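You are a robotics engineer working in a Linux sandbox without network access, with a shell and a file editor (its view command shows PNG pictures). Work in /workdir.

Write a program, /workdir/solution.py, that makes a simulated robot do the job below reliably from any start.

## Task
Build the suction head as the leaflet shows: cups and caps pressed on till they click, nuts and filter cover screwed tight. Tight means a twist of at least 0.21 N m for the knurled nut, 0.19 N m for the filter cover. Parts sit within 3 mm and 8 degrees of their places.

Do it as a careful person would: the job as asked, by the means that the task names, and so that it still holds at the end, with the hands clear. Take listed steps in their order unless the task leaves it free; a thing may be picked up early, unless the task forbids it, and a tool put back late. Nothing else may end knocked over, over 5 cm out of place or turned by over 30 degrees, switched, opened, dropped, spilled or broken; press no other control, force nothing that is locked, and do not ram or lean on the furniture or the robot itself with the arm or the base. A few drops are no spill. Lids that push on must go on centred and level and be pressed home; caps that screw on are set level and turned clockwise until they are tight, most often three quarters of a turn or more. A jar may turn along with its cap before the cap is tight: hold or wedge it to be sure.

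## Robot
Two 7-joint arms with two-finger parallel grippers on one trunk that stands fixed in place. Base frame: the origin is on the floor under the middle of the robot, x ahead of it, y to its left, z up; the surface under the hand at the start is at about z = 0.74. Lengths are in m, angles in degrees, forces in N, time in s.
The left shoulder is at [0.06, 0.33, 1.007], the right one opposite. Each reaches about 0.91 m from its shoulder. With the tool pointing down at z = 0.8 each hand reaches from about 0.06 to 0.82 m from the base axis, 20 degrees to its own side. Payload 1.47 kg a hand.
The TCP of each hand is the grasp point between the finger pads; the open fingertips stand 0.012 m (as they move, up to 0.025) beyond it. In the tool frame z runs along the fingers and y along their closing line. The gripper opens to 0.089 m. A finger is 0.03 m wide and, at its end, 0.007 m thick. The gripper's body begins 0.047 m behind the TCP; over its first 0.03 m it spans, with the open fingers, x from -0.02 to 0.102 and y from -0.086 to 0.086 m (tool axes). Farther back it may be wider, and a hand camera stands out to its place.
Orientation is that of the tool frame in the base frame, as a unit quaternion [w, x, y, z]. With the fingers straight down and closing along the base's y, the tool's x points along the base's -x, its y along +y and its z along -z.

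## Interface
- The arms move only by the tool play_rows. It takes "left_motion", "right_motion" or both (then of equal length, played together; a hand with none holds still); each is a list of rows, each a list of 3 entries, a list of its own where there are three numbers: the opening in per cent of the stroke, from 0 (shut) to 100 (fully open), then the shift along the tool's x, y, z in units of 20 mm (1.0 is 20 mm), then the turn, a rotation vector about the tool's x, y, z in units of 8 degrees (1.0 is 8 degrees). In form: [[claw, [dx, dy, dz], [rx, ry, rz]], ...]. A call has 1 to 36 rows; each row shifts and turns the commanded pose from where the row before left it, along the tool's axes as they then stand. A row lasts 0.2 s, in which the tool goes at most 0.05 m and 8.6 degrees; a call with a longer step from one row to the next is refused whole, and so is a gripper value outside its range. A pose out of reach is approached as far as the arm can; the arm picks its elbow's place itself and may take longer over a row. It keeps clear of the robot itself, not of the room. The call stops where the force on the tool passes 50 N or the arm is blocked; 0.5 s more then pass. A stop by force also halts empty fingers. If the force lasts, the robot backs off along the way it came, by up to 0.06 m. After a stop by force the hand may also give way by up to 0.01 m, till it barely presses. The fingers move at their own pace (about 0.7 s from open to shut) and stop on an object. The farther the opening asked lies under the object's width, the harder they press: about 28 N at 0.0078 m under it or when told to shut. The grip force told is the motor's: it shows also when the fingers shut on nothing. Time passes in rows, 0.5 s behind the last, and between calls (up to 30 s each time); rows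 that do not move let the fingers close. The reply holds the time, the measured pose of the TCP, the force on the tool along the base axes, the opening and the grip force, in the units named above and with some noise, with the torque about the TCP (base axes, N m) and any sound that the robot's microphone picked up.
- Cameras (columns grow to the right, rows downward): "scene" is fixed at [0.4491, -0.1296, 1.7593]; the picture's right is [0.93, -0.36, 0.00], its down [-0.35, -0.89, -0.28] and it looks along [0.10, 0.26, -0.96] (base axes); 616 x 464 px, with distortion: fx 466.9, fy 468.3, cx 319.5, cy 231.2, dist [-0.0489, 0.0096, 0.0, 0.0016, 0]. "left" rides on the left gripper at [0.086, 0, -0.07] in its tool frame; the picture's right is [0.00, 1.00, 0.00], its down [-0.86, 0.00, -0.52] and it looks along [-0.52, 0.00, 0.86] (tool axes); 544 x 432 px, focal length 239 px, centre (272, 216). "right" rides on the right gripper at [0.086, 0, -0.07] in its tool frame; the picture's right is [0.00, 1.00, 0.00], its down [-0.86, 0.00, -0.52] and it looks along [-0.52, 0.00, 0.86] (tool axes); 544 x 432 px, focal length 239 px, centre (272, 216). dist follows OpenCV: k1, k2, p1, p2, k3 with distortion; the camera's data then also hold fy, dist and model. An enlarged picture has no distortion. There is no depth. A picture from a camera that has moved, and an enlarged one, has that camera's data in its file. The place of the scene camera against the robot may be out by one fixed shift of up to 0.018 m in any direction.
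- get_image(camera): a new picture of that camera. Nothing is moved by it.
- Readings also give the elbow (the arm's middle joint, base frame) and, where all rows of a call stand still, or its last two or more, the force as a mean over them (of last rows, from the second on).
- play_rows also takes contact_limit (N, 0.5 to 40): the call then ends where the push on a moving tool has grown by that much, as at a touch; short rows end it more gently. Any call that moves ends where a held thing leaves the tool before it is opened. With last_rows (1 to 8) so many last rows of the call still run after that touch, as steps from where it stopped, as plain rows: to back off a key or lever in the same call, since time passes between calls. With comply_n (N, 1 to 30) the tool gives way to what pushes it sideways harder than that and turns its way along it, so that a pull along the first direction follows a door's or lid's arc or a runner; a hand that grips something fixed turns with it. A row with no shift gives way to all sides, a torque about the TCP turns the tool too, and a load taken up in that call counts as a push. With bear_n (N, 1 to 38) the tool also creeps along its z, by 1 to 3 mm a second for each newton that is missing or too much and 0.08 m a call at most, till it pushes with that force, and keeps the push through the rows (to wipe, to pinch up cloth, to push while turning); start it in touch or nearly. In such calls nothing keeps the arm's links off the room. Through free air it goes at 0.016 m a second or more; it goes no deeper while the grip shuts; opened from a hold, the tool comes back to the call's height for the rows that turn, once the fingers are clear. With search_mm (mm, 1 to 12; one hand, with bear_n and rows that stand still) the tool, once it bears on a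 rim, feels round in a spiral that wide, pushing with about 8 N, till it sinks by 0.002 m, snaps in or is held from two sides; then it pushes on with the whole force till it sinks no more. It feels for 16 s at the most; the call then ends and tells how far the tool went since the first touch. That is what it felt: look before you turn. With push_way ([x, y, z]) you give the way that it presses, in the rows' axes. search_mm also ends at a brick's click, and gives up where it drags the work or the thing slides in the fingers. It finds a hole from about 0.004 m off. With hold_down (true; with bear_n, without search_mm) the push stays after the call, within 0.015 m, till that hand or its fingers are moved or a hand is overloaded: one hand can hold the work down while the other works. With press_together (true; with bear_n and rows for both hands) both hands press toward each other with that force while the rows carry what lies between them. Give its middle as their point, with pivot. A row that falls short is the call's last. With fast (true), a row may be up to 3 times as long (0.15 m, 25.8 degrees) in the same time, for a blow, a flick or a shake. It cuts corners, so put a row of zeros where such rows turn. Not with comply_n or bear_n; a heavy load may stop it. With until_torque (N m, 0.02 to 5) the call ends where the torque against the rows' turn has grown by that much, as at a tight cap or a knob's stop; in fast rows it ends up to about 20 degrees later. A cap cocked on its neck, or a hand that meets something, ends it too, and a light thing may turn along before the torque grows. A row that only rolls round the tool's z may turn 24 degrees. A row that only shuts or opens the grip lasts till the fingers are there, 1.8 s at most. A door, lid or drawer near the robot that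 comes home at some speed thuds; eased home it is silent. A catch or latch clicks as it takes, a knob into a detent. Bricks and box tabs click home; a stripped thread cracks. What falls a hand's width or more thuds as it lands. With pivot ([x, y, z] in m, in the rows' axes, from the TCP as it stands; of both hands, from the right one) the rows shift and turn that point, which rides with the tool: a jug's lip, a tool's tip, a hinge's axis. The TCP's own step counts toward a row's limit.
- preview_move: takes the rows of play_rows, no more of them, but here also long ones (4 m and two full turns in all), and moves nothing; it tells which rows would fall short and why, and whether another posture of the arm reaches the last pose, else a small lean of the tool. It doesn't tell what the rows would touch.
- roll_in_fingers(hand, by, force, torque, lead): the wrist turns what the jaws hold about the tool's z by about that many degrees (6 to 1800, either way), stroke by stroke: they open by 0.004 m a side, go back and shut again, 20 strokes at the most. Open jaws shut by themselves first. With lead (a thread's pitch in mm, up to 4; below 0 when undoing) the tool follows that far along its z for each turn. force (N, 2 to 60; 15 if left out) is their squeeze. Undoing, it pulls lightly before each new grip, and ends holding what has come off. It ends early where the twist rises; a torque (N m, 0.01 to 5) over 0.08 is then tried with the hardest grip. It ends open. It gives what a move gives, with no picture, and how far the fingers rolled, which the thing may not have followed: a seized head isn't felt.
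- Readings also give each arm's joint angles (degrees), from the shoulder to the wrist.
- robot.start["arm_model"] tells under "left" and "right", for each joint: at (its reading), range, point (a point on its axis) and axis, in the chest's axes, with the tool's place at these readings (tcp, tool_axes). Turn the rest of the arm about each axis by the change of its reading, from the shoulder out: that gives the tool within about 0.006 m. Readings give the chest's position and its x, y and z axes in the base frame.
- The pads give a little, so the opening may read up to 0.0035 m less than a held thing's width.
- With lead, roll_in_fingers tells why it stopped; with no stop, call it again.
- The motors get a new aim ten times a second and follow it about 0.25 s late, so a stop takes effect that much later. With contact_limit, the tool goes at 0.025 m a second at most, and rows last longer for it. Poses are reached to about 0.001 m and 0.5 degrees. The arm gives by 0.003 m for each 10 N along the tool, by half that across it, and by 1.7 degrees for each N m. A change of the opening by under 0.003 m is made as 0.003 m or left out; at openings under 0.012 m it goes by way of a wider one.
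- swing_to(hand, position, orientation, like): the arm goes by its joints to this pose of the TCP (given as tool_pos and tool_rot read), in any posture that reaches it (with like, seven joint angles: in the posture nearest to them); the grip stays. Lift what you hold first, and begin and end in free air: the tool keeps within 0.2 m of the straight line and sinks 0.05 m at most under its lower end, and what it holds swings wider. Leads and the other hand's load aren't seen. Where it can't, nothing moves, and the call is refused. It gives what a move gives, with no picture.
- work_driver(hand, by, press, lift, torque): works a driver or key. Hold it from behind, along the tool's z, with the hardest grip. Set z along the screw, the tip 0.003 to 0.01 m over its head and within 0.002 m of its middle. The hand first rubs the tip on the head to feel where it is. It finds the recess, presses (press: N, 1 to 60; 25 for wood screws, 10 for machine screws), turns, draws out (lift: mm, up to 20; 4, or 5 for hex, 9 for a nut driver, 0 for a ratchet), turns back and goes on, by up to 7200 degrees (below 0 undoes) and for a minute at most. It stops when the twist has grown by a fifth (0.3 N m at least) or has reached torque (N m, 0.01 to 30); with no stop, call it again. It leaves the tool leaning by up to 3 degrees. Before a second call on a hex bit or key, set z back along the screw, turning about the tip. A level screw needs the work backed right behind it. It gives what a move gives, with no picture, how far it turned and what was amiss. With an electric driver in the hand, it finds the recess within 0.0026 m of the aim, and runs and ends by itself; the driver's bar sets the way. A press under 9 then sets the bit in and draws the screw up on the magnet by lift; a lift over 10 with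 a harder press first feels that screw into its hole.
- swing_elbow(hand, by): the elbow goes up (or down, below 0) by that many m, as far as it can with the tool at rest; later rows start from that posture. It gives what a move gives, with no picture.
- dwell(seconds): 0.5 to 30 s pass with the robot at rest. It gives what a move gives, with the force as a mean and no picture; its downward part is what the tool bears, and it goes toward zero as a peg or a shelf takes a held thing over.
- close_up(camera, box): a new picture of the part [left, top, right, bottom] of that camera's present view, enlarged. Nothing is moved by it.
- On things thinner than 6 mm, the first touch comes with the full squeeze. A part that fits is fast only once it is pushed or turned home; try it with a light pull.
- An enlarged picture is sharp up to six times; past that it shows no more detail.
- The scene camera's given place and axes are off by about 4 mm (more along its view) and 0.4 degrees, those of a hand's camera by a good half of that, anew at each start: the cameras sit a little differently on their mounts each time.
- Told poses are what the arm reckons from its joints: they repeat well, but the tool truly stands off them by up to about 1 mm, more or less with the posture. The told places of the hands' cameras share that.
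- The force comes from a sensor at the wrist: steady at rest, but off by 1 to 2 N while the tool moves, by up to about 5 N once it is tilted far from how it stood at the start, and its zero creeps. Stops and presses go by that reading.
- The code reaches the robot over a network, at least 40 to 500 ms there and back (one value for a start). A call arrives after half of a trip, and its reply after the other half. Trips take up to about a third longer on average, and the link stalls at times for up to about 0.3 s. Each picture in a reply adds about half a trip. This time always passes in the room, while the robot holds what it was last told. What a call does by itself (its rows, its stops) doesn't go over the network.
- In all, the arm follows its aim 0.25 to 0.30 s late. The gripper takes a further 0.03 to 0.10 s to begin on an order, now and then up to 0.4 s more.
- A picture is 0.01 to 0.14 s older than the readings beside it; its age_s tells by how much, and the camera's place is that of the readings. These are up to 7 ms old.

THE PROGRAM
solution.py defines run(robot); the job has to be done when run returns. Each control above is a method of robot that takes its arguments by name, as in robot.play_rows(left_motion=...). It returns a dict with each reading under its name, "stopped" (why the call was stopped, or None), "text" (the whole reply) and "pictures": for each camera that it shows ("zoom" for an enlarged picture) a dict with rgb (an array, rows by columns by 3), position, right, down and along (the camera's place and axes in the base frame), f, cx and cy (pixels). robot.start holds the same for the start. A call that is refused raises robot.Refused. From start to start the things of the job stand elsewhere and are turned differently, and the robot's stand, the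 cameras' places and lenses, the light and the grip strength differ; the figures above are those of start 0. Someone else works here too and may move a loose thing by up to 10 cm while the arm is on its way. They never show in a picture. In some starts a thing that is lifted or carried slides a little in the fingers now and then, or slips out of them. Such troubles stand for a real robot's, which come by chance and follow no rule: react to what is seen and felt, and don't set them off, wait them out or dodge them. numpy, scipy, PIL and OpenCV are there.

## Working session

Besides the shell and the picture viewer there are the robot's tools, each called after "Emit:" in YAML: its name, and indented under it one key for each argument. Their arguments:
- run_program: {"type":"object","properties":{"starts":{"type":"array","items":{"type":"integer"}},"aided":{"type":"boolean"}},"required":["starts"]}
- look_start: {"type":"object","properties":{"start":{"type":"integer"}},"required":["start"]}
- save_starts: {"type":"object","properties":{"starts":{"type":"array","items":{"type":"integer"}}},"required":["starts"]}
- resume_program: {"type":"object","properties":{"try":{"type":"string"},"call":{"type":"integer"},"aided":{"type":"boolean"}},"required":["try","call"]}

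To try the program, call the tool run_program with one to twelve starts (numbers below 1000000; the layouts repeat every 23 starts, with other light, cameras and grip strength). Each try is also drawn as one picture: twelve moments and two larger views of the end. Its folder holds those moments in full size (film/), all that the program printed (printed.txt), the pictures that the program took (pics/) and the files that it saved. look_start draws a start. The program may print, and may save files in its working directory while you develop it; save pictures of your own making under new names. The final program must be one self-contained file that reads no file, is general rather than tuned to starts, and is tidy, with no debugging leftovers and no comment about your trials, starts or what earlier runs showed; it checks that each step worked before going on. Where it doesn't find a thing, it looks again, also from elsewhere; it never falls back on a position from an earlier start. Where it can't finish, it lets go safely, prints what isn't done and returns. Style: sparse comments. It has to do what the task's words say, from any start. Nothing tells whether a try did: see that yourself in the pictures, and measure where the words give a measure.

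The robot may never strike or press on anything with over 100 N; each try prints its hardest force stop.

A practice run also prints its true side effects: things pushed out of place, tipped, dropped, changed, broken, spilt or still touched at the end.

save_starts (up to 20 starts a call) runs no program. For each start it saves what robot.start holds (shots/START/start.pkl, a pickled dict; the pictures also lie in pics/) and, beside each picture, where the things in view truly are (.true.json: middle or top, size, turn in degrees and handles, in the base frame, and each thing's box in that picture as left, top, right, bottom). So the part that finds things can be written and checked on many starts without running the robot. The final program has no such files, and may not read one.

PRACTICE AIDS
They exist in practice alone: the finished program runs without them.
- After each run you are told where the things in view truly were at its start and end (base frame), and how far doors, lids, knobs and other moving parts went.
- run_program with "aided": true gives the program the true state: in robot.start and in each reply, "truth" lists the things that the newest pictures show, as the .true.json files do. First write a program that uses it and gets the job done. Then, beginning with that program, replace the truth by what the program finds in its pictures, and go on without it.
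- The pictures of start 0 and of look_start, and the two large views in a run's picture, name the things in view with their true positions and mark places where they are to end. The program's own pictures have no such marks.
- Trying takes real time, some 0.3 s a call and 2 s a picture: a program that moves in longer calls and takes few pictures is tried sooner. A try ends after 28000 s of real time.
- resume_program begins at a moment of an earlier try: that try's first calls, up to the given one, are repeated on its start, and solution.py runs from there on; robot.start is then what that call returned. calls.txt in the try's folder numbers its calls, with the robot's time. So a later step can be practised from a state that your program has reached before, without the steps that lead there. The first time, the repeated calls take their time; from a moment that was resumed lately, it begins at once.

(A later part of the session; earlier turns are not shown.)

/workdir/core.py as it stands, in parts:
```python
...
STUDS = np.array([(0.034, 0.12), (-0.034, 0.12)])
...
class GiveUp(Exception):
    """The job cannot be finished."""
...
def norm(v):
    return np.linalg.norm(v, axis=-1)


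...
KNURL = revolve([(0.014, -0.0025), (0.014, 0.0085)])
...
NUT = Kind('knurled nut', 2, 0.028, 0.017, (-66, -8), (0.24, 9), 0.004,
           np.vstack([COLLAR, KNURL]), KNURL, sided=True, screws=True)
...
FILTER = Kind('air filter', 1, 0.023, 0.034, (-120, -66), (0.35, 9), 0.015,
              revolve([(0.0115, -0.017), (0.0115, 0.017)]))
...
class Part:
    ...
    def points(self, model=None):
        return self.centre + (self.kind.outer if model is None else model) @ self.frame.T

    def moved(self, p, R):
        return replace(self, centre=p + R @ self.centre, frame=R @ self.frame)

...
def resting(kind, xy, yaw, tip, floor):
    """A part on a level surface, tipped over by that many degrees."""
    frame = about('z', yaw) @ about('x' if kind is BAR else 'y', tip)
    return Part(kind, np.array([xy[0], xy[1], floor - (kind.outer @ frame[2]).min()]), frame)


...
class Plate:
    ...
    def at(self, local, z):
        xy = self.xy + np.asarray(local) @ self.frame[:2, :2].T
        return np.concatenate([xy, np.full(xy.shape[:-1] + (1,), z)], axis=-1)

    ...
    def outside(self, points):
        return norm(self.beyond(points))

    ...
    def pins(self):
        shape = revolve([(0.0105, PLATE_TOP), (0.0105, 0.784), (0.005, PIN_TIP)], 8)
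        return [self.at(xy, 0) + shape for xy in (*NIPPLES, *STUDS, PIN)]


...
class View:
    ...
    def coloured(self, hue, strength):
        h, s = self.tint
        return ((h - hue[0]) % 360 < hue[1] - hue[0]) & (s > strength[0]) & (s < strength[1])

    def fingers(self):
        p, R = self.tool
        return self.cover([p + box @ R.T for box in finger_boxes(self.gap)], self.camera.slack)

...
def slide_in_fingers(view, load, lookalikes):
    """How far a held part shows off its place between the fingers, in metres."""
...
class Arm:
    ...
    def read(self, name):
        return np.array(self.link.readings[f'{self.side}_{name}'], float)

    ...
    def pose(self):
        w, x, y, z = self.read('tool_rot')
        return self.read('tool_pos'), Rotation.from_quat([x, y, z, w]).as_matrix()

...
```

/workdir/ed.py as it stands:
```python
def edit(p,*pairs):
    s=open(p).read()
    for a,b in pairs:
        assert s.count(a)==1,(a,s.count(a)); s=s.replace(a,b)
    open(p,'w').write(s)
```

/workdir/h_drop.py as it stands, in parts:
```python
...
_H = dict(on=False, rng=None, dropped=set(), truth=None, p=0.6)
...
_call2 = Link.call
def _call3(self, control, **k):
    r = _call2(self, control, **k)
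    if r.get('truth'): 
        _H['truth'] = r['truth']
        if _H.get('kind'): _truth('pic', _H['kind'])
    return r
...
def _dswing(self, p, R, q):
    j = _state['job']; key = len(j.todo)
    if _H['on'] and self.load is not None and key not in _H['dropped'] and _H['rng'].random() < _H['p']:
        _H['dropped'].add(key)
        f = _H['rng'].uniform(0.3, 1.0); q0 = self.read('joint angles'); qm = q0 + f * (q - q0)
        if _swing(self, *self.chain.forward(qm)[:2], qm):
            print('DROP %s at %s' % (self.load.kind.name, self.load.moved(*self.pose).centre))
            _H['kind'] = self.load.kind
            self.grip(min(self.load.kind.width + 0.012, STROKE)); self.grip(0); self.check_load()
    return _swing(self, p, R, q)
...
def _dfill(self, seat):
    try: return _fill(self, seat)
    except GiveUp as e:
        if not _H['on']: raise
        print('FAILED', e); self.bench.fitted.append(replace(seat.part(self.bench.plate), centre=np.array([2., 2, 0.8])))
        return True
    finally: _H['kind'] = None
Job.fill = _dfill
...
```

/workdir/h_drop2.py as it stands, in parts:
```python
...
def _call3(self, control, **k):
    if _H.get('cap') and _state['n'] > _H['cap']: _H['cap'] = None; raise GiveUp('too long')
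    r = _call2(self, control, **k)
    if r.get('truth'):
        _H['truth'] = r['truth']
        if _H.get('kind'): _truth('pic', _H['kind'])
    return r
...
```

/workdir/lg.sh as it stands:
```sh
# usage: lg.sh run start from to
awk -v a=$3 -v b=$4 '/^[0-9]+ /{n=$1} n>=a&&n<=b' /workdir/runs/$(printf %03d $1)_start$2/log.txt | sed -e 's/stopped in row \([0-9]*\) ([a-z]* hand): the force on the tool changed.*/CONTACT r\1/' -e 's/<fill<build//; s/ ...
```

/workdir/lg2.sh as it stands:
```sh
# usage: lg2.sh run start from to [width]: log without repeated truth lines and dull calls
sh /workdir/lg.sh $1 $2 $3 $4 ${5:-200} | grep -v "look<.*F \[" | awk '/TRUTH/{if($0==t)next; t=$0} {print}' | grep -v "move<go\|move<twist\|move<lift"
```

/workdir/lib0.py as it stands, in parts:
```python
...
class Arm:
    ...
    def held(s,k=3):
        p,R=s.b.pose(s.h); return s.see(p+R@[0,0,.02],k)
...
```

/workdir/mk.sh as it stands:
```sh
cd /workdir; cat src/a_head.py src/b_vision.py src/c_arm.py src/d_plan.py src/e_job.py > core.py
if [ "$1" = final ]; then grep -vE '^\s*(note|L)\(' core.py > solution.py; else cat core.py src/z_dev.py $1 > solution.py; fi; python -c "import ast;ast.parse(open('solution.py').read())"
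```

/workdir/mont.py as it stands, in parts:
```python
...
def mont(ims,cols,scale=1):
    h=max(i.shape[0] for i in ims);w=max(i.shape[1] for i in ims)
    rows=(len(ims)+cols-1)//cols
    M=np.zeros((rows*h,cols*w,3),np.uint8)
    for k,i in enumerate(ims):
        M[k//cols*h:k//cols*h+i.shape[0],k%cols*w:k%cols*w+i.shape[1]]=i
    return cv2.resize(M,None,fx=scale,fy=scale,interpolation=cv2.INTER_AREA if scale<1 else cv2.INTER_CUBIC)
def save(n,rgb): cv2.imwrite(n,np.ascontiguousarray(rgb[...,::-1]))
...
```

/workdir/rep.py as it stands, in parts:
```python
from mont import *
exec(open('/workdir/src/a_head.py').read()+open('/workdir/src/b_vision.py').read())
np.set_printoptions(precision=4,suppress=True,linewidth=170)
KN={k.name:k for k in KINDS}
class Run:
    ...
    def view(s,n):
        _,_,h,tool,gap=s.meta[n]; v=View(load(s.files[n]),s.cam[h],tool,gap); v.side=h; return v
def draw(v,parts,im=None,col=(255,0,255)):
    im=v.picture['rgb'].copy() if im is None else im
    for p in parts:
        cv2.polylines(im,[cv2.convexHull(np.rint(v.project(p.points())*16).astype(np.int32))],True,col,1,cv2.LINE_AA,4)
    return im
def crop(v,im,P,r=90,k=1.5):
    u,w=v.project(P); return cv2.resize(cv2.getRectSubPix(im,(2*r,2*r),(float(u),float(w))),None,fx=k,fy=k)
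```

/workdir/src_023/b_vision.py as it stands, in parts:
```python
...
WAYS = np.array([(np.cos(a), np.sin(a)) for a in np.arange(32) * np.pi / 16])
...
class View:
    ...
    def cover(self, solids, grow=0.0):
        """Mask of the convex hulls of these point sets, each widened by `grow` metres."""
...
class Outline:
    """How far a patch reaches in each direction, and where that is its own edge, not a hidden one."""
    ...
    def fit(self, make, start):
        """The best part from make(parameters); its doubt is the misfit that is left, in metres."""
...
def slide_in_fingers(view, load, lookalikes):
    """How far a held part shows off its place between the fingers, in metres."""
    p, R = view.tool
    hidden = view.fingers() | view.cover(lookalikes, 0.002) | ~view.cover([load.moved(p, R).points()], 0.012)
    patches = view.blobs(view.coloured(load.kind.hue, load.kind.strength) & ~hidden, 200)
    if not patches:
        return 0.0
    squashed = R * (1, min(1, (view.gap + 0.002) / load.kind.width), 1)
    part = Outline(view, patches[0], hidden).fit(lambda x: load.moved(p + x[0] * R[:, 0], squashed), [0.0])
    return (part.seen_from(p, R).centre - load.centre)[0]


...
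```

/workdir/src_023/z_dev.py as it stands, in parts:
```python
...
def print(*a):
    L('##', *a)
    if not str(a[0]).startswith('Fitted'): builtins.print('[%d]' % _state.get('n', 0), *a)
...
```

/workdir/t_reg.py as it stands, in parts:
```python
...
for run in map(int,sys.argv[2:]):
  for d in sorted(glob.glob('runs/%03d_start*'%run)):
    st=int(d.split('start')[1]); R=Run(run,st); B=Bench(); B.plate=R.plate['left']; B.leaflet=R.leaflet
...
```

View /workdir/runs/023_start153/film.png

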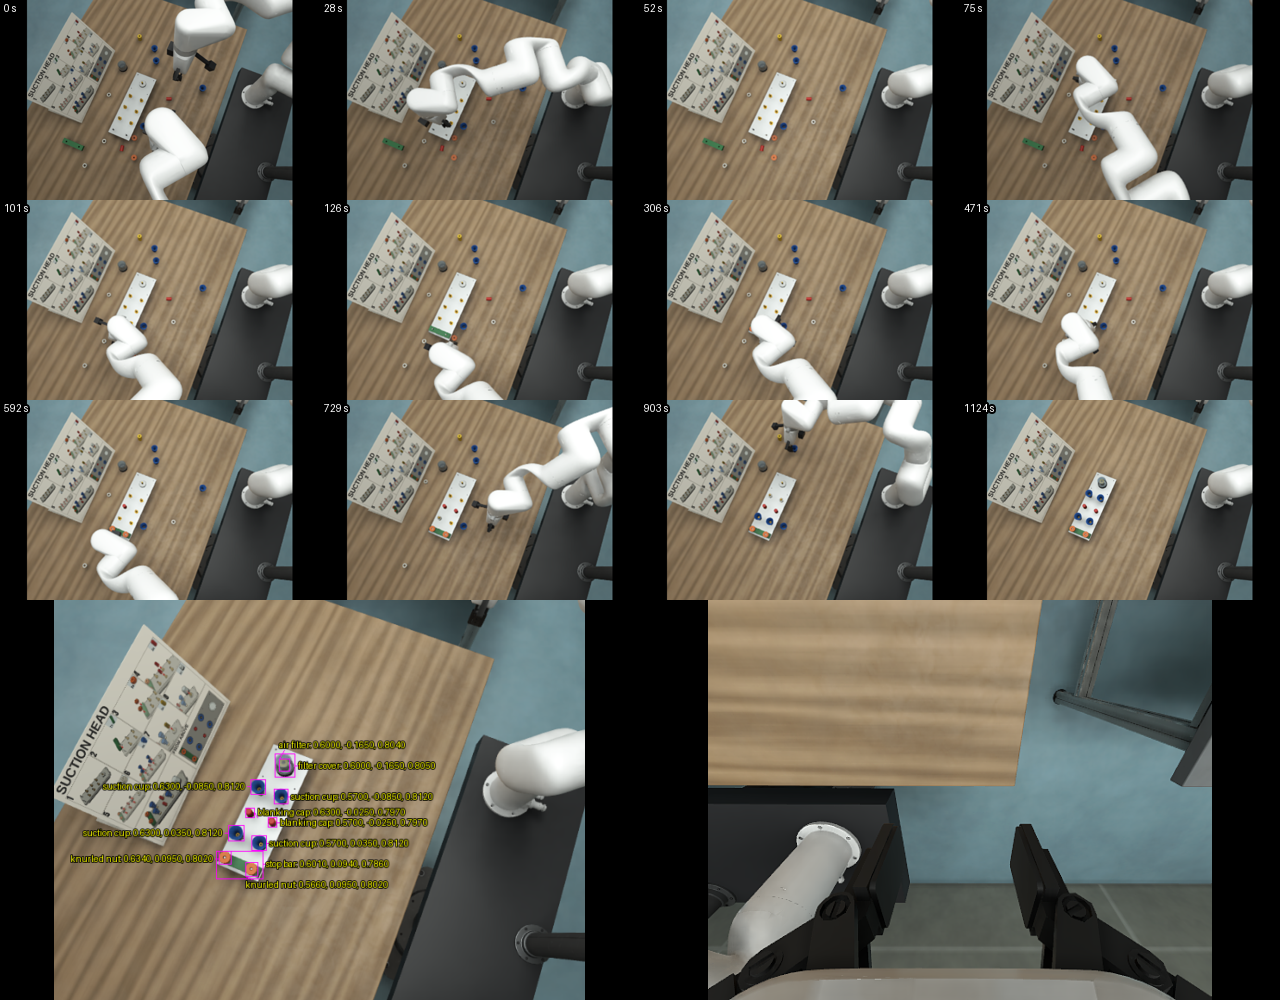

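```bash
cd /workdir; grep -h "slide kn" runs/023_start144/log.txt; cat show_held.py; echo; sh lg2.sh 23 150 243 262 230 | cut -c1-250; sh lg2.sh 23 153 262 280 230 | cut -c1-250; sh lg2.sh 23 152 164 180 230 | cut -c1-250; tail -2 runs/023_start150/log.txt
```

```text
  slide knurled nut 5.4
  slide knurled nut 6.6
  slide knurled nut 6.7
  slide knurled nut 7.1
  slide knurled nut 1.6
from rep import *
import sys
run,st=map(int,sys.argv[1].split(':')); lo,hi=int(sys.argv[2]),int(sys.argv[3]); r=Run(run,st); ims=[]
for tag,n,h,load,part in r.notes:
    if not lo<=n<=hi: continue
    v=r.view(n)
    P=Part(KN[load[0]],load[1],load[2]).moved(*v.tool) if tag!='seated' else Part(KN[part[0]],part[1],part[2])
    im=crop(v,draw(v,[P]) if len(sys.argv)>4 else v.picture['rgb'],P.centre,150,0.8); cv2.putText(im,'%d %s'%(n,tag),(3,14),0,.5,(255,255,0),1); ims.append(im)
while len(ims)%6: ims.append(ims[0]*0)
from PIL import Image
Image.fromarray(np.vstack([np.hstack(ims[i:i+6]) for i in range(0,len(ims),6)])).save('/workdir/view/held.png')

244 l look<is_on pic 34
 share spacer ring 1.00
## Fitted: spacer ring.
 plan ('left', 'ring [0.7611 0.1428 0.746 ] up1.0 d0.7', array([0.7602, 0.1433, 0.7684]), 'toolz', array([ 0.09, -0.05, -0.99]), 'cost 1.1') True 0.3s
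245 t656 l grip<approach [0.6301 0.1845 0.8672] F [-0.1, -0.3, 0.0] Tz -0.01 g 0.0888 0.1 
246 t658 l swing<swing_over<travel<approach [0.7605 0.1426 0.8282] F [-0.3, -0.1, 0.2] Tz -0.02 g 0.0888 0.0 [15, 58, 0, 52, 2, 64, 164] 
248 l look<approach pic 35
 seen in 35 ring [0.7602 0.1438 0.746 ] up1.0 d0.2 missing []
 plan ('left', 'ring [0.7602 0.1438 0.746 ] up1.0 d0.2', array([0.7593, 0.1443, 0.7684]), 'toolz', array([ 0.09, -0.05, -0.99]), 'cost 0.4') True 0.1s
250 t662 l grip<take [0.7596 0.1441 0.7885] F [-0.2, -0.1, 0.1] Tz -0.01 g 0.0316 0.0 
251 t663 l move<feel<take [0.7598 0.1441 0.7684] F [-0.5, -0.4, 0.1] Tz 0.01 g 0.0316 0.1 
252 t664 l grip<take [0.7598 0.1441 0.7683] F [-0.6, -0.1, 0.2] Tz 0.01 g 0.0 22.9 
253 t666 l grip<take [0.7598 0.1441 0.7684] F [-0.2, -0.2, 0.3] Tz 0.0 g 0.0321 0.0 
## Setback: the fingers did not close on the spacer ring.
255 t668 l grip<recover [0.7591 0.1443 0.8286] F [-0.3, 0.0, -0.1] Tz -0.01 g 0.0888 0.1 
258 l look<recover pic 36
 seen in 36 ring [0.8526 0.3597 0.746 ] up1.0 d0.5; cup [ 0.6893 -0.0559 0.757 ] up1.0 d0.6; cup [ 0.7928 -0.2174 0.757 ] up1.0 d1.1; filter [ 0.7967 -0.0924 0.757 ] up1.0 d0.9; ring [0.8438 0.1077 0.746 ] up1.0 d2.0 missing []
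 plan ('left', 'ring [0.6198 0.5061 0.746 ] up1.0 d0.8', array([0.6198, 0.5061, 0.767 ]), 'toolz', array([ 0., 0., -1.]), 'cost 0.0') True 0.1s
259 t674 l swing<swing_over<travel<approach [0.6194 0.5069 0.827 ] F [-0.7, 0.3, 0.0] Tz -0.01 g 0.0888 0.0 [-17, 31, -1, 98, 1, 51, 132] 
261 l look<approach pic 37
 seen in 37 ring [0.6192 0.5062 0.746 ] up1.0 d0.2 missing []
 plan ('left', 'ring [0.6192 0.5062 0.746 ] up1.0 d0.2', array([0.6192, 0.5062, 0.767 ]), 'toolz', array([ 0., 0., -1.]), 'cost -0.5') True 0.1s
262 l look<is_on pic 37
 share spacer ring 1.00
## Fitted: spacer ring.
 plan ('right', 'ring [ 0.7429 -0.0583 0.746 ] up1.0 d0.9', array([ 0.7408, -0.0583, 0.7696]), 'toolz', array([ 0.21, -0. , -0.98]), 'cost 1.5') True 0.3s
263 t707 l swing<swing_over<travel<park [0.3001 0.6003 1.0208] F [0.5, -0.2, -0.6] Tz 0.0 g 0.03 0.0 [-49, -23, 1, 130, 0, 72, -48] 
264 t710 r swing<swing_over<travel<approach [ 0.7409 -0.0564 0.8293] F [0.4, 0.4, 0.3] Tz -0.03 g 0.0888 0.1 [23, 54, 0, 61, -6, 54, 26] 
266 r look<approach pic 38
 seen in 38 ring [ 0.7423 -0.0575 0.746 ] up1.0 d0.2 missing []
 plan ('right', 'ring [ 0.7423 -0.0575 0.746 ] up1.0 d0.2', array([ 0.7403, -0.0575, 0.7696]), 'toolz', array([ 0.21, -0. , -0.98]), 'cost 0.7') True 0.2s
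268 t714 r grip<take [ 0.7404 -0.0577 0.7898] F [0.4, 0.1, 0.3] Tz -0.01 g 0.0316 0.0 
269 t716 r move<feel<take [ 0.7404 -0.0576 0.7693] F [0.3, 0.0, 0.1] Tz 0.0 g 0.0316 0.1 
270 t718 r grip<take [ 0.7404 -0.0576 0.7696] F [0.2, -0.1, 0.2] Tz 0.0 g 0.0 22.9 
271 t719 r grip<take [ 0.7404 -0.0576 0.7696] F [0.4, -0.1, 0.2] Tz 0.0 g 0.0319 0.0 
## Setback: the fingers did not close on the spacer ring.
273 t722 r grip<recover [ 0.7405 -0.0579 0.8295] F [0.5, 0.2, -0.1] Tz -0.02 g 0.0883 0.0 
276 r look<recover pic 39
 seen in 39 ring [ 0.7897 -0.115 0.746 ] up1.0 d0.6; cover [ 0.7402 -0.2211 0.7665] up1.0 d0.7; cup [ 0.6264 -0.3778 0.757 ] up1.0 d0.8 missing []
 plan ('right', 'ring [ 0.3878 -0.0638 0.746 ] up1.0 d1.3', array([ 0.3878, -0.0638, 0.767 ]), 'toolz', array([ 0., 0., -1.]), 'cost 0.0') True 0.3s
277 t729 r swing<swing_over<travel<approach [ 0.3869 -0.064 0.8269] F [0.2, -0.1, -0.3] Tz -0.02 g 0.0883 0.1 [35, 4, 4, 138, -1, 38, 40] 
279 r look<approach pic 40
 seen in 40 ring [ 0.3883 -0.0535 0.746 ] up1.0 d0.2 missing []
 plan ('right', 'ring [ 0.3883 -0.0535 0.746 ] up1.0 d0.2', array([ 0.3883, -0.0535, 0.767 ]), 'toolz', array([ 0., 0., -1.]), 'cost -0.5') True 0.1s
164 t548 l grip<approach [0.2997 0.5995 1.0199] F [-0.3, 0.4, -0.1] Tz -0.02 g 0.0888 0.1 
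165 swing_to REFUSED it found no way there; nothing moved
166 t551 l swing<swing_over<travel<approach [0.5093 0.2954 0.9432] F [-0.6, 0.0, -0.3] Tz -0.09 g 0.0888 0.0 [13, 14, 3, 104, -22, 85, 47] 
167 swing_to REFUSED it found no way there; nothing moved
168 t552 l move<retreat<travel [0.5091 0.2961 0.9434] F [-0.5, 0.1, -0.3] Tz -0.08 g 0.0888 0.0 
169 t554 l move<retreat<travel [0.5089 0.2958 0.9807] F [-0.5, 0.0, -0.4] Tz -0.09 g 0.0888 0.0 
170 swing_to REFUSED it found no way there; nothing moved
171 t556 l swing<swing_over<travel<approach [0.48 0.0696 0.9087] F [-0.9, 0.3, -0.4] Tz -0.14 g 0.0888 0.0 [46, 31, 1, 89, -32, 93, 94] 
172 swing_to REFUSED it found no way there; nothing moved
## Setback: no clear way leads there.
173 t558 l grip<recover [0.4798 0.0687 0.9078] F [-0.9, 0.4, -0.5] Tz -0.14 g 0.0888 0.1 
176 l look<recover pic 29
 seen in 29 ring [0.39 0.2668 0.746 ] up1.0 d0.7; cup [0.5068 0.0727 0.757 ] up1.0 d0.8 missing []
 plan ('left', 'cap [ 0.3339 -0.1102 0.7485] up0.0 d1.0', array([ 0.3246, -0.1213, 0.771 ]), 'toolz', array([ 0.32, 0.38, -0.87]), 'cost 1.4') False 0.0s
177 t565 l swing<swing_over<travel<approach [ 0.3244 -0.1217 0.8313] F [-0.7, 0.5, -0.3] Tz -0.09 g 0.0888 0.1 [69, 31, 2, 99, -29, 69, -45] 
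179 l look<approach pic 30
 seen in 30 cap [ 0.3354 -0.1097 0.7485] up0.0 d0.2; cup [0.5116 0.074 0.757 ] up1.0 d2.0 missing []
 plan ('left', 'cap [ 0.3354 -0.1097 0.7485] up0.0 d0.2', array([ 0.3469, -0.0957, 0.7673]), 'toolz', array([-0.55, -0.67, -0.5 ]), 'cost 0.2') False 0.0s
left [ 0.0055 -0.     -0.0007 -0.0014 -0.0015  0.0007] Plate(xy=array([0.6005, 0.1249]), yaw=np.float64(-0.016487554736781346))
right [ 0.0035  0.0033 -0.0011 -0.001  -0.0031  0.0017] Plate(xy=array([0.6007, 0.1246]), yaw=np.float64(-0.02170557541089002))
```

```bash
cd /workdir && cat > t_slide.py <<'E'
from rep import *
import sys
ims=[]
for a in sys.argv[2:]:
  run,st=map(int,a.split(':')); r=Run(run,st)
  for tag,n,h,load,part in r.notes:
    if tag!='held' or not load[0].endswith(sys.argv[1]): continue
    v=r.view(n); ld=Part(KN[load[0]],load[1],load[2]); P=ld.moved(*v.tool); kd=ld.kind
    s=slide_in_fingers(v,ld,r.plate[h].pins() if kd in(NUT,FILTER) else [])
    m=np.zeros_like(v.picture['rgb']); m[v.coloured(kd.hue,kd.strength)]=(255,128,0); m[v.fingers()]//=2; m[v.fingers(),2]=120
    for x in (draw(v,[P]),m):
        im=crop(v,x,P.centre,130,0.9); cv2.putText(im,'%d:%d %.1f'%(st,n,s*1e3),(3,14),0,.5,(255,255,0),1); ims.append(im)
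save('view/held.png',mont(ims[:24],6))
E
python t_slide.py nut 23:144 23:143
```

```text
(no output)
```

View /workdir/view/held.png

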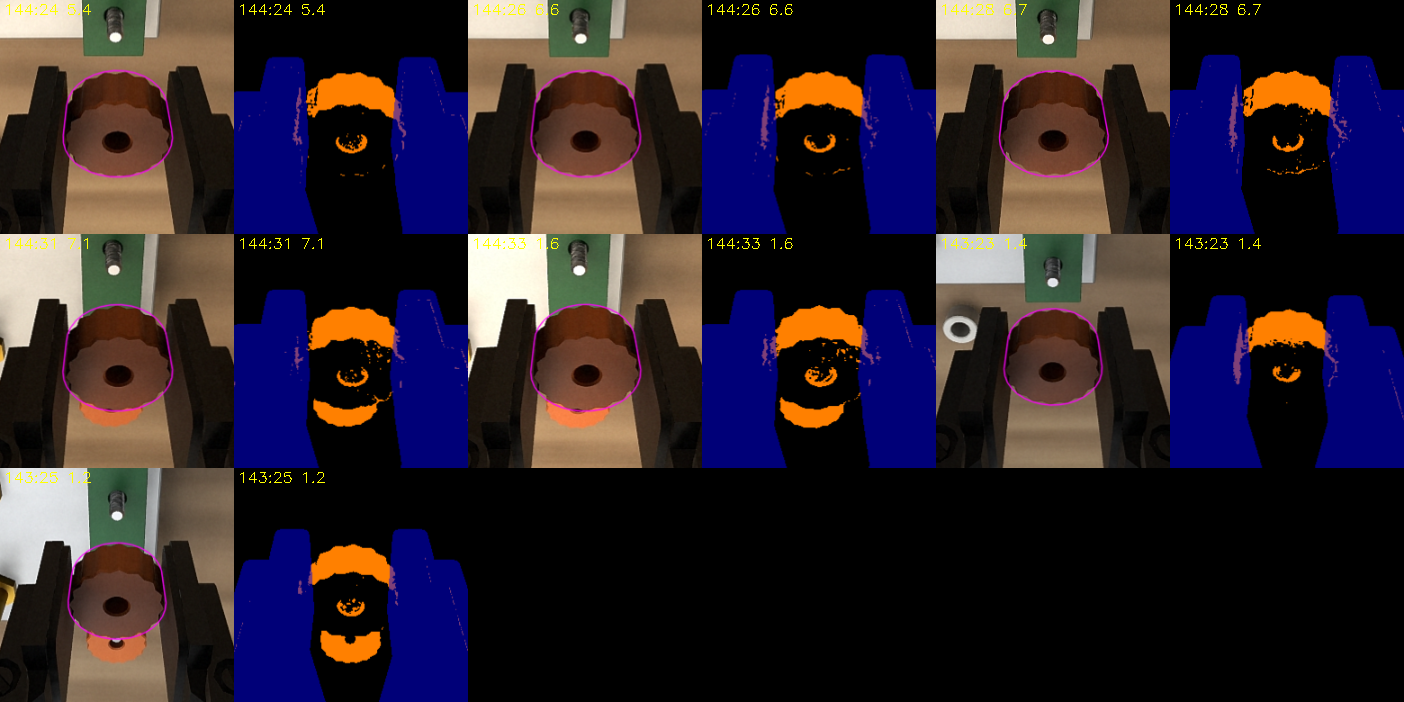

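```bash
cd /workdir && python - <<'E'
from ed import edit
edit('src/b_vision.py',('''    hidden = view.fingers() | view.cover(lookalikes, 0.002) | ~view.cover([load.moved(p, R).points()], 0.012)
''','''    held = load.moved(p, R)
    hidden = view.fingers() | view.cover(lookalikes, 0.002) | ~view.cover([held.points()], 0.012)
    if load.kind is NUT:        # in the hand's shade its top has little colour
        hidden |= view.cover([held.points(KNURL[KNURL[:, 2] > 0])], 0.001)
'''))
E
cat > t_slide2.py <<'E'
from rep import *
import sys,collections
out=collections.defaultdict(list)
for run in map(int,sys.argv[1:]):
 for d in sorted(glob.glob('runs/%03d_start*'%run)):
  st=int(d.split('start')[1]); r=Run(run,st); fitted=[]
  for tag,n,h,load,part in r.notes:
    if tag!='held': continue
    v=r.view(n); ld=Part(KN[load[0]],load[1],load[2]); kd=ld.kind; c=ld.moved(*v.tool).centre
    if kd is not NUT: continue
    look=[resting(NUT,xy,0,0,0.794).points() for xy in r.plate[h].at(STUDS,0) if norm(xy[:2]-c[:2])>0.02]+r.plate[h].pins()
    s=[slide_in_fingers(v,replace(ld,centre=ld.centre+(dx,0,0)),look)+dx for dx in (0,0.004,-0.004)]
    out[st].append('%.1f(%.1f %.1f)'%tuple(np.array(s)*1e3))
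for k,v in out.items(): print(k,*v)
E
python t_slide2.py 20 23
```

```text
127 -0.5(3.4 -0.5) -0.1(2.2 -0.1)
131 -0.4(2.2 -0.4) -1.0(3.6 -0.9)
135 -0.5(1.8 -0.5) -0.2(0.1 -0.2)
137 0.6(0.6 0.6) -0.4(-0.4 -0.4) -0.6(2.1 -0.6) -0.9(2.1 -0.9)
139 0.2(1.4 -0.4)
141 0.3(2.0 0.3) 0.1(2.0 0.1)
142 -0.3(-0.0 -0.3) -0.1(4.3 -0.1)
143 -0.2(1.7 -0.2) -0.5(1.9 -0.5)
144 0.6(1.1 -0.3) -0.1(0.1 2.1) 4.6(0.5 6.7) 1.9(1.6 6.6) -0.3(1.9 1.6)
145 -0.5(3.4 -0.5) -0.3(1.4 -0.3)
146 -0.5(3.9 -0.5) -1.1(6.1 -1.1)
147 -0.5(-0.3 -0.5) -0.1(-0.1 -0.1)
148 0.1(1.0 0.1) -0.2(1.7 -0.2)
149 -0.3(1.9 -0.3) -0.5(1.5 -0.5)
150 -0.6(1.5 -0.6) 0.4(0.7 0.4)
151 -0.0(0.3 -0.0) -0.0(0.4 -0.0)
152 -0.5(3.9 -0.5) -0.3(1.6 -0.3)
153 -0.7(1.3 -0.7) -0.6(3.4 -0.6)
```

```bash
cd /workdir && python - <<'E'
from ed import edit
edit('src/b_vision.py',('''    held = load.moved(p, R)
    hidden = view.fingers() | view.cover(lookalikes, 0.002) | ~view.cover([held.points()], 0.012)
    if load.kind is NUT:        # in the hand's shade its top has little colour
        hidden |= view.cover([held.points(KNURL[KNURL[:, 2] > 0])], 0.001)
''','''    hidden = view.fingers() | view.cover(lookalikes, 0.002) | ~view.cover([load.moved(p, R).points()], 0.012)
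'''),('''    squashed = R * (1, min(1, (view.gap + 0.002) / load.kind.width), 1)
    part = Outline(view, patches[0], hidden).fit(lambda x: load.moved(p + x[0] * R[:, 0], squashed), [0.0])
''','''    outline = Outline(view, patches[0], hidden)
    if load.kind is NUT:        # in the hand's shade only its side keeps its colour
        outline.free &= WAYS[:, 1] < -0.3
    squashed = R * (1, min(1, (view.gap + 0.002) / load.kind.width), 1)
    part = outline.fit(lambda x: load.moved(p + x[0] * R[:, 0], squashed), [0.0])
'''))
E
python t_slide2.py 20 23; grep -h " slide " runs/02[03]*/log.txt | awk '{k=$3; v=$NF<0?-$NF:$NF; n[k]++; if(v>1.5)b[k]=b[k]" "$NF} END{for(k in n)print k,n[k],b[k]}'
```

```text
127 -0.5(-0.5 -0.5) -0.1(-0.1 -0.1)
131 -0.4(-0.4 -0.4) -1.0(-1.0 -0.9)
135 -0.5(-0.5 -0.5) -0.2(-0.2 -0.2)
137 0.6(0.6 0.6) -0.4(-0.4 -0.4) -0.6(-0.6 -0.6) -0.9(-0.9 -0.9)
139 -0.4(-0.4 -0.4)
141 0.3(0.3 0.3) 0.1(0.1 0.1)
142 -0.3(-0.3 -0.3) -0.6(-0.6 -0.6)
143 -0.2(-0.2 -0.2) -0.5(-0.5 -0.5)
144 -0.3(-0.3 -0.3) -0.1(-0.1 -0.1) 0.2(0.2 0.2) -0.4(-0.4 -0.4) -0.3(-0.3 -0.3)
145 -0.5(-0.5 -0.5) -0.3(-0.3 -0.3)
146 -0.5(-0.5 -0.5) -1.1(-1.1 -1.1)
147 -0.5(-0.5 -0.5) -0.1(-0.1 -0.1)
148 0.1(0.1 0.1) -0.4(-0.4 -0.4)
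149 -0.3(-0.3 -0.3) -0.5(-0.5 -0.5)
150 -0.6(-0.6 -0.6) 0.3(0.3 0.3)
151 -0.0(-0.0 -0.0) -0.0(-0.0 -0.0)
152 -0.5(-0.5 -0.5) -0.3(-0.3 -0.3)
153 -0.7(-0.7 -0.7) -0.6(-0.6 -0.6)
cap 36 
nut 40  5.7 2.3 4.7 2.3 5.4 6.6 6.7 7.1 1.6
cup 73  -5.8 -1.7
filter 18 
bar 18 
```

```bash
cd /workdir && grep -h "turned .* torque" runs/02[03]*/log.txt | awk '{print $2, $4}' | sort -n | awk '{printf "%s:%s ",$1,$2} END{print ""}'; grep -ho "heard: [a-z ,]*" runs/02[03]*/log.txt | sort | uniq -c; grep -B14 -A3 "turned .* torque" runs/023_start142/log.txt | cut -c1-200 | sed -n 1,60p
```

```text
1020:0.290 1029:0.330 1038:0.330 1048:0.350 1056:0.310 1060:0.310 1061:0.290 1062:0.300 1073:0.310 1073:0.340 1079:0.340 1130:0.320 1150:0.350 1160:0.300 1160:0.310 1160:0.310 1160:0.310 1160:0.310 2123:0.360 2128:0.390 2129:0.340 2129:0.370 2130:0.370 2133:0.320 2133:0.330 2133:0.360 2134:0.370 2137:0.330 2139:0.320 2139:0.330 2139:0.350 2139:0.370 2140:0.320 2140:0.340 2140:0.370 2142:0.330 2143:0.380 2143:0.390 2144:0.390 2145:0.290 2147:0.350 2172:0.350 2173:0.330 2173:0.350 2182:0.330 2182:0.330 2182:0.330 2182:0.340 2182:0.350 2183:0.330 2183:0.330 2183:0.390 2190:0.320 2191:0.320 
    108 heard: snap
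      1 heard: thud
  slide knurled nut -0.1
84 t123 l play<move<go<insert [0.6349 0.1442 0.8431] F [0.5, 0.1, -0.1] Tz 0.01 g 0.028 22.0  
85 t125 l play<move<feel<insert [0.6349 0.1444 0.8288] F [0.6, 0.3, 0.6] Tz -0.01 g 0.028 22.2  ['stopped in row 6 (left hand): the force on the tool changed by as much as was asked; the commanded pos
86 t126 l play<move<feel<insert [0.6349 0.1444 0.8288] F [0.4, 0.2, 0.8] Tz 0.0 g 0.028 21.9  ['stopped in row 2 (left hand): the force on the tool changed by as much as was asked; the commanded pose 
87 t190 l roll<screw<fit<fill [0.6353 0.1447 0.8257] F [0.3, 0.3, 0.1] Tz -0.01 g 0.042 0.1 [-12, 41, 38, 92, -29, 57, -165] ['fingers rolled: 1100.0', 'strokes: 7']
88 t250 l roll<screw<fit<fill [0.6339 0.1442 0.8233] F [0.3, 0.3, 0.1] Tz 0.01 g 0.042 0.0 [-12, 41, 38, 93, -30, 56, -164] ['fingers rolled: 900.0', 'strokes: 6']
89 t275 l roll<screw<fit<fill [0.6352 0.1443 0.8223] F [0.4, 0.2, 0.1] Tz 0.0 g 0.0423 0.1 [-5, 38, 29, 93, -23, 54, -120] ['fingers rolled: 147.0', 'strokes: 3', 'stopped: the twist at the wrist rose
90 t276 l play<move<twist<screw [0.6352 0.1443 0.8223] F [0.1, 0.3, 0.1] Tz 0.0 g 0.0423 0.2  
91 t277 l play<grip<twist<screw [0.6352 0.1443 0.8223] F [-0.8, 0.8, 1.0] Tz -0.05 g 0.0273 21.7  
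92 t278 l play<move<twist<screw [0.6352 0.1444 0.8223] F [-0.1, 0.1, 0.4] Tz 0.26 g 0.0273 21.9  
93 t279 l play<move<twist<screw [0.6353 0.1443 0.8222] F [0.8, 0.0, 0.3] Tz 0.28 g 0.0269 22.1  
94 t280 l play<move<twist<screw [0.6353 0.1442 0.8222] F [-0.4, 0.4, 0.1] Tz 0.3 g 0.0273 21.7  
95 t280 l play<move<twist<screw [0.6353 0.1442 0.8221] F [-0.6, 0.1, 0.4] Tz 0.35 g 0.0273 21.9  
96 t281 l play<move<twist<screw [0.6354 0.1443 0.8221] F [0.0, -0.1, 0.3] Tz 0.4 g 0.0273 22.0  
  turned 2147 torque 0.350
97 t282 l play<grip<screw<fit [0.6353 0.1442 0.8221] F [0.2, 0.2, 0.2] Tz 0.0 g 0.0423 0.0  
98 t284 l play<move<lift<screw [0.6348 0.1441 0.8827] F [0.1, 0.3, 0.2] Tz 0.0 g 0.0423 0.0  
## Fitted: knurled nut.
--
  slide knurled nut 1.1
112 t300 l play<move<go<insert [0.5674 0.1446 0.8438] F [0.2, 0.1, -0.1] Tz 0.01 g 0.028 22.4  
113 t301 l play<move<feel<insert [0.5673 0.1445 0.8355] F [0.0, -0.1, 0.2] Tz 0.02 g 0.028 21.3  ['stopped in row 5 (left hand): the force on the tool changed by as much as was asked; the commanded po
114 t303 l play<move<feel<insert [0.5668 0.1443 0.8293] F [0.0, 0.1, 0.2] Tz 0.0 g 0.028 21.9  ['stopped in row 5 (left hand): the force on the tool changed by as much as was asked; the commanded pose
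115 t304 l play<move<feel<insert [0.5668 0.1443 0.8293] F [0.2, 0.1, 0.2] Tz -0.01 g 0.028 22.2  ['stopped in row 2 (left hand): the force on the tool changed by as much as was asked; the commanded po
116 t363 l roll<screw<fit<fill [0.5669 0.1438 0.8269] F [0.1, 0.3, 0.3] Tz 0.03 g 0.042 0.0 [-6, 26, 29, 110, -18, 48, -148] ['fingers rolled: 900.0', 'strokes: 6']
117 t423 l roll<screw<fit<fill [0.5662 0.1444 0.8239] F [0.2, 0.3, 0.4] Tz 0.01 g 0.042 0.0 [-16, 29, 40, 110, -24, 48, -174] ['fingers rolled: 930.0', 'strokes: 6']
118 t466 l roll<screw<fit<fill [0.5666 0.1444 0.8229] F [-0.1, 0.2, 0.4] Tz 0.01 g 0.0423 0.2 [10, 24, 10, 112, -6, 45, -14] ['fingers rolled: 360.0', 'strokes: 5', 'stopped: the twist at the wrist ro
119 t467 l play<move<twist<screw [0.5666 0.1444 0.8229] F [-0.1, 0.2, 0.4] Tz 0.01 g 0.0423 0.0  
120 t468 l play<grip<twist<screw [0.5666 0.1444 0.823 ] F [0.5, 0.3, 0.3] Tz 0.07 g 0.0269 21.8  
121 t469 l play<move<twist<screw [0.5666 0.1444 0.823 ] F [-1.2, 0.5, 1.0] Tz 0.28 g 0.0273 21.7  
122 t470 l play<move<twist<screw [0.5666 0.1443 0.823 ] F [-0.3, 0.2, 0.5] Tz 0.31 g 0.0273 21.6  
123 t471 l play<move<twist<screw [0.5666 0.1443 0.8229] F [-1.0, 0.3, 1.0] Tz 0.33 g 0.0273 21.8  
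124 t472 l play<move<twist<screw [0.5666 0.1443 0.8229] F [-1.3, 0.3, 1.1] Tz 0.4 g 0.0273 21.7  
  turned 2190 torque 0.320
125 t473 l play<grip<screw<fit [0.5666 0.1443 0.823 ] F [0.0, 0.3, 0.2] Tz 0.01 g 0.0416 0.1  
126 t474 l play<move<lift<screw [0.5666 0.1447 0.8832] F [0.0, 0.4, 0.0] Tz 0.02 g 0.0416 0.1  
## Fitted: knurled nut.
--
483 t980 r play<grip<take<fill [ 0.6121 -0.277   0.8456] F [-0.8, -0.2, 0.2] Tz 0.01 g 0.0577 0.1  
484 t984 r play<move<feel<take [ 0.6121 -0.2775  0.7855] F [-0.7, -0.1, 0.3] Tz 0.01 g 0.0577 0.3  
485 t985 r play<grip<take<fill [ 0.612  -0.2766  0.7854] F [-0.8, -0.1, 0.4] Tz 0.01 g 0.0409 21.8  
486 t987 r play<move<lift<take [ 0.612 -0.277  0.845] F [-0.8, -0.4, -0.4] Tz 0.01 g 0.0409 22.0  
487 t988 r play<move<go<swing_over [ 0.6116 -0.277   0.8847] F [-1.0, -0.2, -0.9] Tz 0.02 g 0.0409 21.6  
488 t989 r swing<swing_over<travel<insert [ 0.5997 -0.1147  0.8885] F [-0.8, -0.1, -0.4] Tz 0.01 g 0.0409 21.4 [23, 25, -1, 96, 1, 58, -114] 
489 t990 r play<move<go<insert [ 0.6005 -0.1148  0.8724] F [-0.7, -0.2, -0.1] Tz 0.01 g 0.0409 21.3  
490 t994 r play<move<feel<insert [ 0.6    -0.115   0.8294] F [-0.7, -0.3, 0.3] Tz 0.02 g 0.0403 22.3  ['stopped in row 15 (right hand): the force on the tool changed by as much as was asked; the comma
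491 t995 r play<move<feel<insert [ 0.6    -0.115   0.8294] F [-0.6, -0.3, 0.5] Tz 0.02 g 0.0403 22.2  ['stopped in row 2 (right hand): the force on the tool changed by as much as was asked; the comman
492 t1067 r roll<screw<fit<fill [ 0.6011 -0.1151  0.8235] F [-0.7, 0.1, 0.2] Tz 0.02 g 0.0609 0.1 [20, 31, 2, 99, -2, 50, 1] ['fingers rolled: 1073.0', 'strokes: 8', 'stopped: the twist at the wrist r
493 t1068 r play<move<twist<screw [ 0.6012 -0.1151  0.8235] F [-0.7, -0.1, 0.3] Tz 0.02 g 0.0609 0.1  
494 t1069 r play<grip<twist<screw [ 0.6012 -0.1151  0.8236] F [-0.8, 0.0, 0.4] Tz 0.01 g 0.0409 22.5  
495 t1070 r play<move<twist<screw [ 0.6012 -0.1151  0.8236] F [-0.9, -0.5, 0.3] Tz 0.36 g 0.0409 21.5  
496 t1071 r play<move<twist<screw [ 0.6012 -0.1151  0.8236] F [-0.7, -0.6, 0.0] Tz 0.36 g 0.0409 22.2  
  turned 1073 torque 0.340
497 t1072 r play<grip<screw<fit [ 0.6012 -0.1151  0.8236] F [-0.6, -0.1, 0.3] Tz 0.01 g 0.0598 0.1  
498 t1073 r play<move<lift<screw [ 0.6006 -0.1148  0.884 ] F [-0.6, -0.1, 0.2] Tz 0.01 g 0.0598 0.1  
## Fitted: filter cover.
```

```bash
cd /workdir && python - <<'E'
from ed import edit
edit('h_drop.py',("p=0.6)","p=0.65)"),
("f = _H['rng'].uniform(0.3, 1.0); q0 = self.read('joint angles'); qm = q0 + f * (q - q0)",
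 "q0 = self.read('joint angles'); qm = q0 + (1 - _H['rng'].uniform(0, 0.05) / max(norm(p - self.pose[0]), 0.05)) * (q - q0)"),
("if _H['on'] and self.load is not None and key","if _H['on'] and self.load is not None and self.plate.outside(p) < 0.01 and key"),
("_H['kind'] = self.load.kind\n","_H['kind'] = self.load.kind; _H['cap'] = _state['n'] + 280\n"),
("    r = _call2(self, control, **k)\n","    if _H.get('cap') and _state['n'] > _H['cap']: _H['cap'] = None; raise GiveUp('too long')\n    r = _call2(self, control, **k)\n"),
("        print('FAILED', e); self.bench.fitted","        print('FAILED', e); _H['cap'] = None; _H['p'] = 0.65 if _H['p'] > 0.66 else 0; self.todo[1:] = []; self.bench.fitted"),
("finally: _H['kind'] = None","finally: _H['kind'] = _H['cap'] = None"))
E
sh mk.sh h_drop.py; rm -rf src_024; cp -r src src_024
```

```text
(no output)
```

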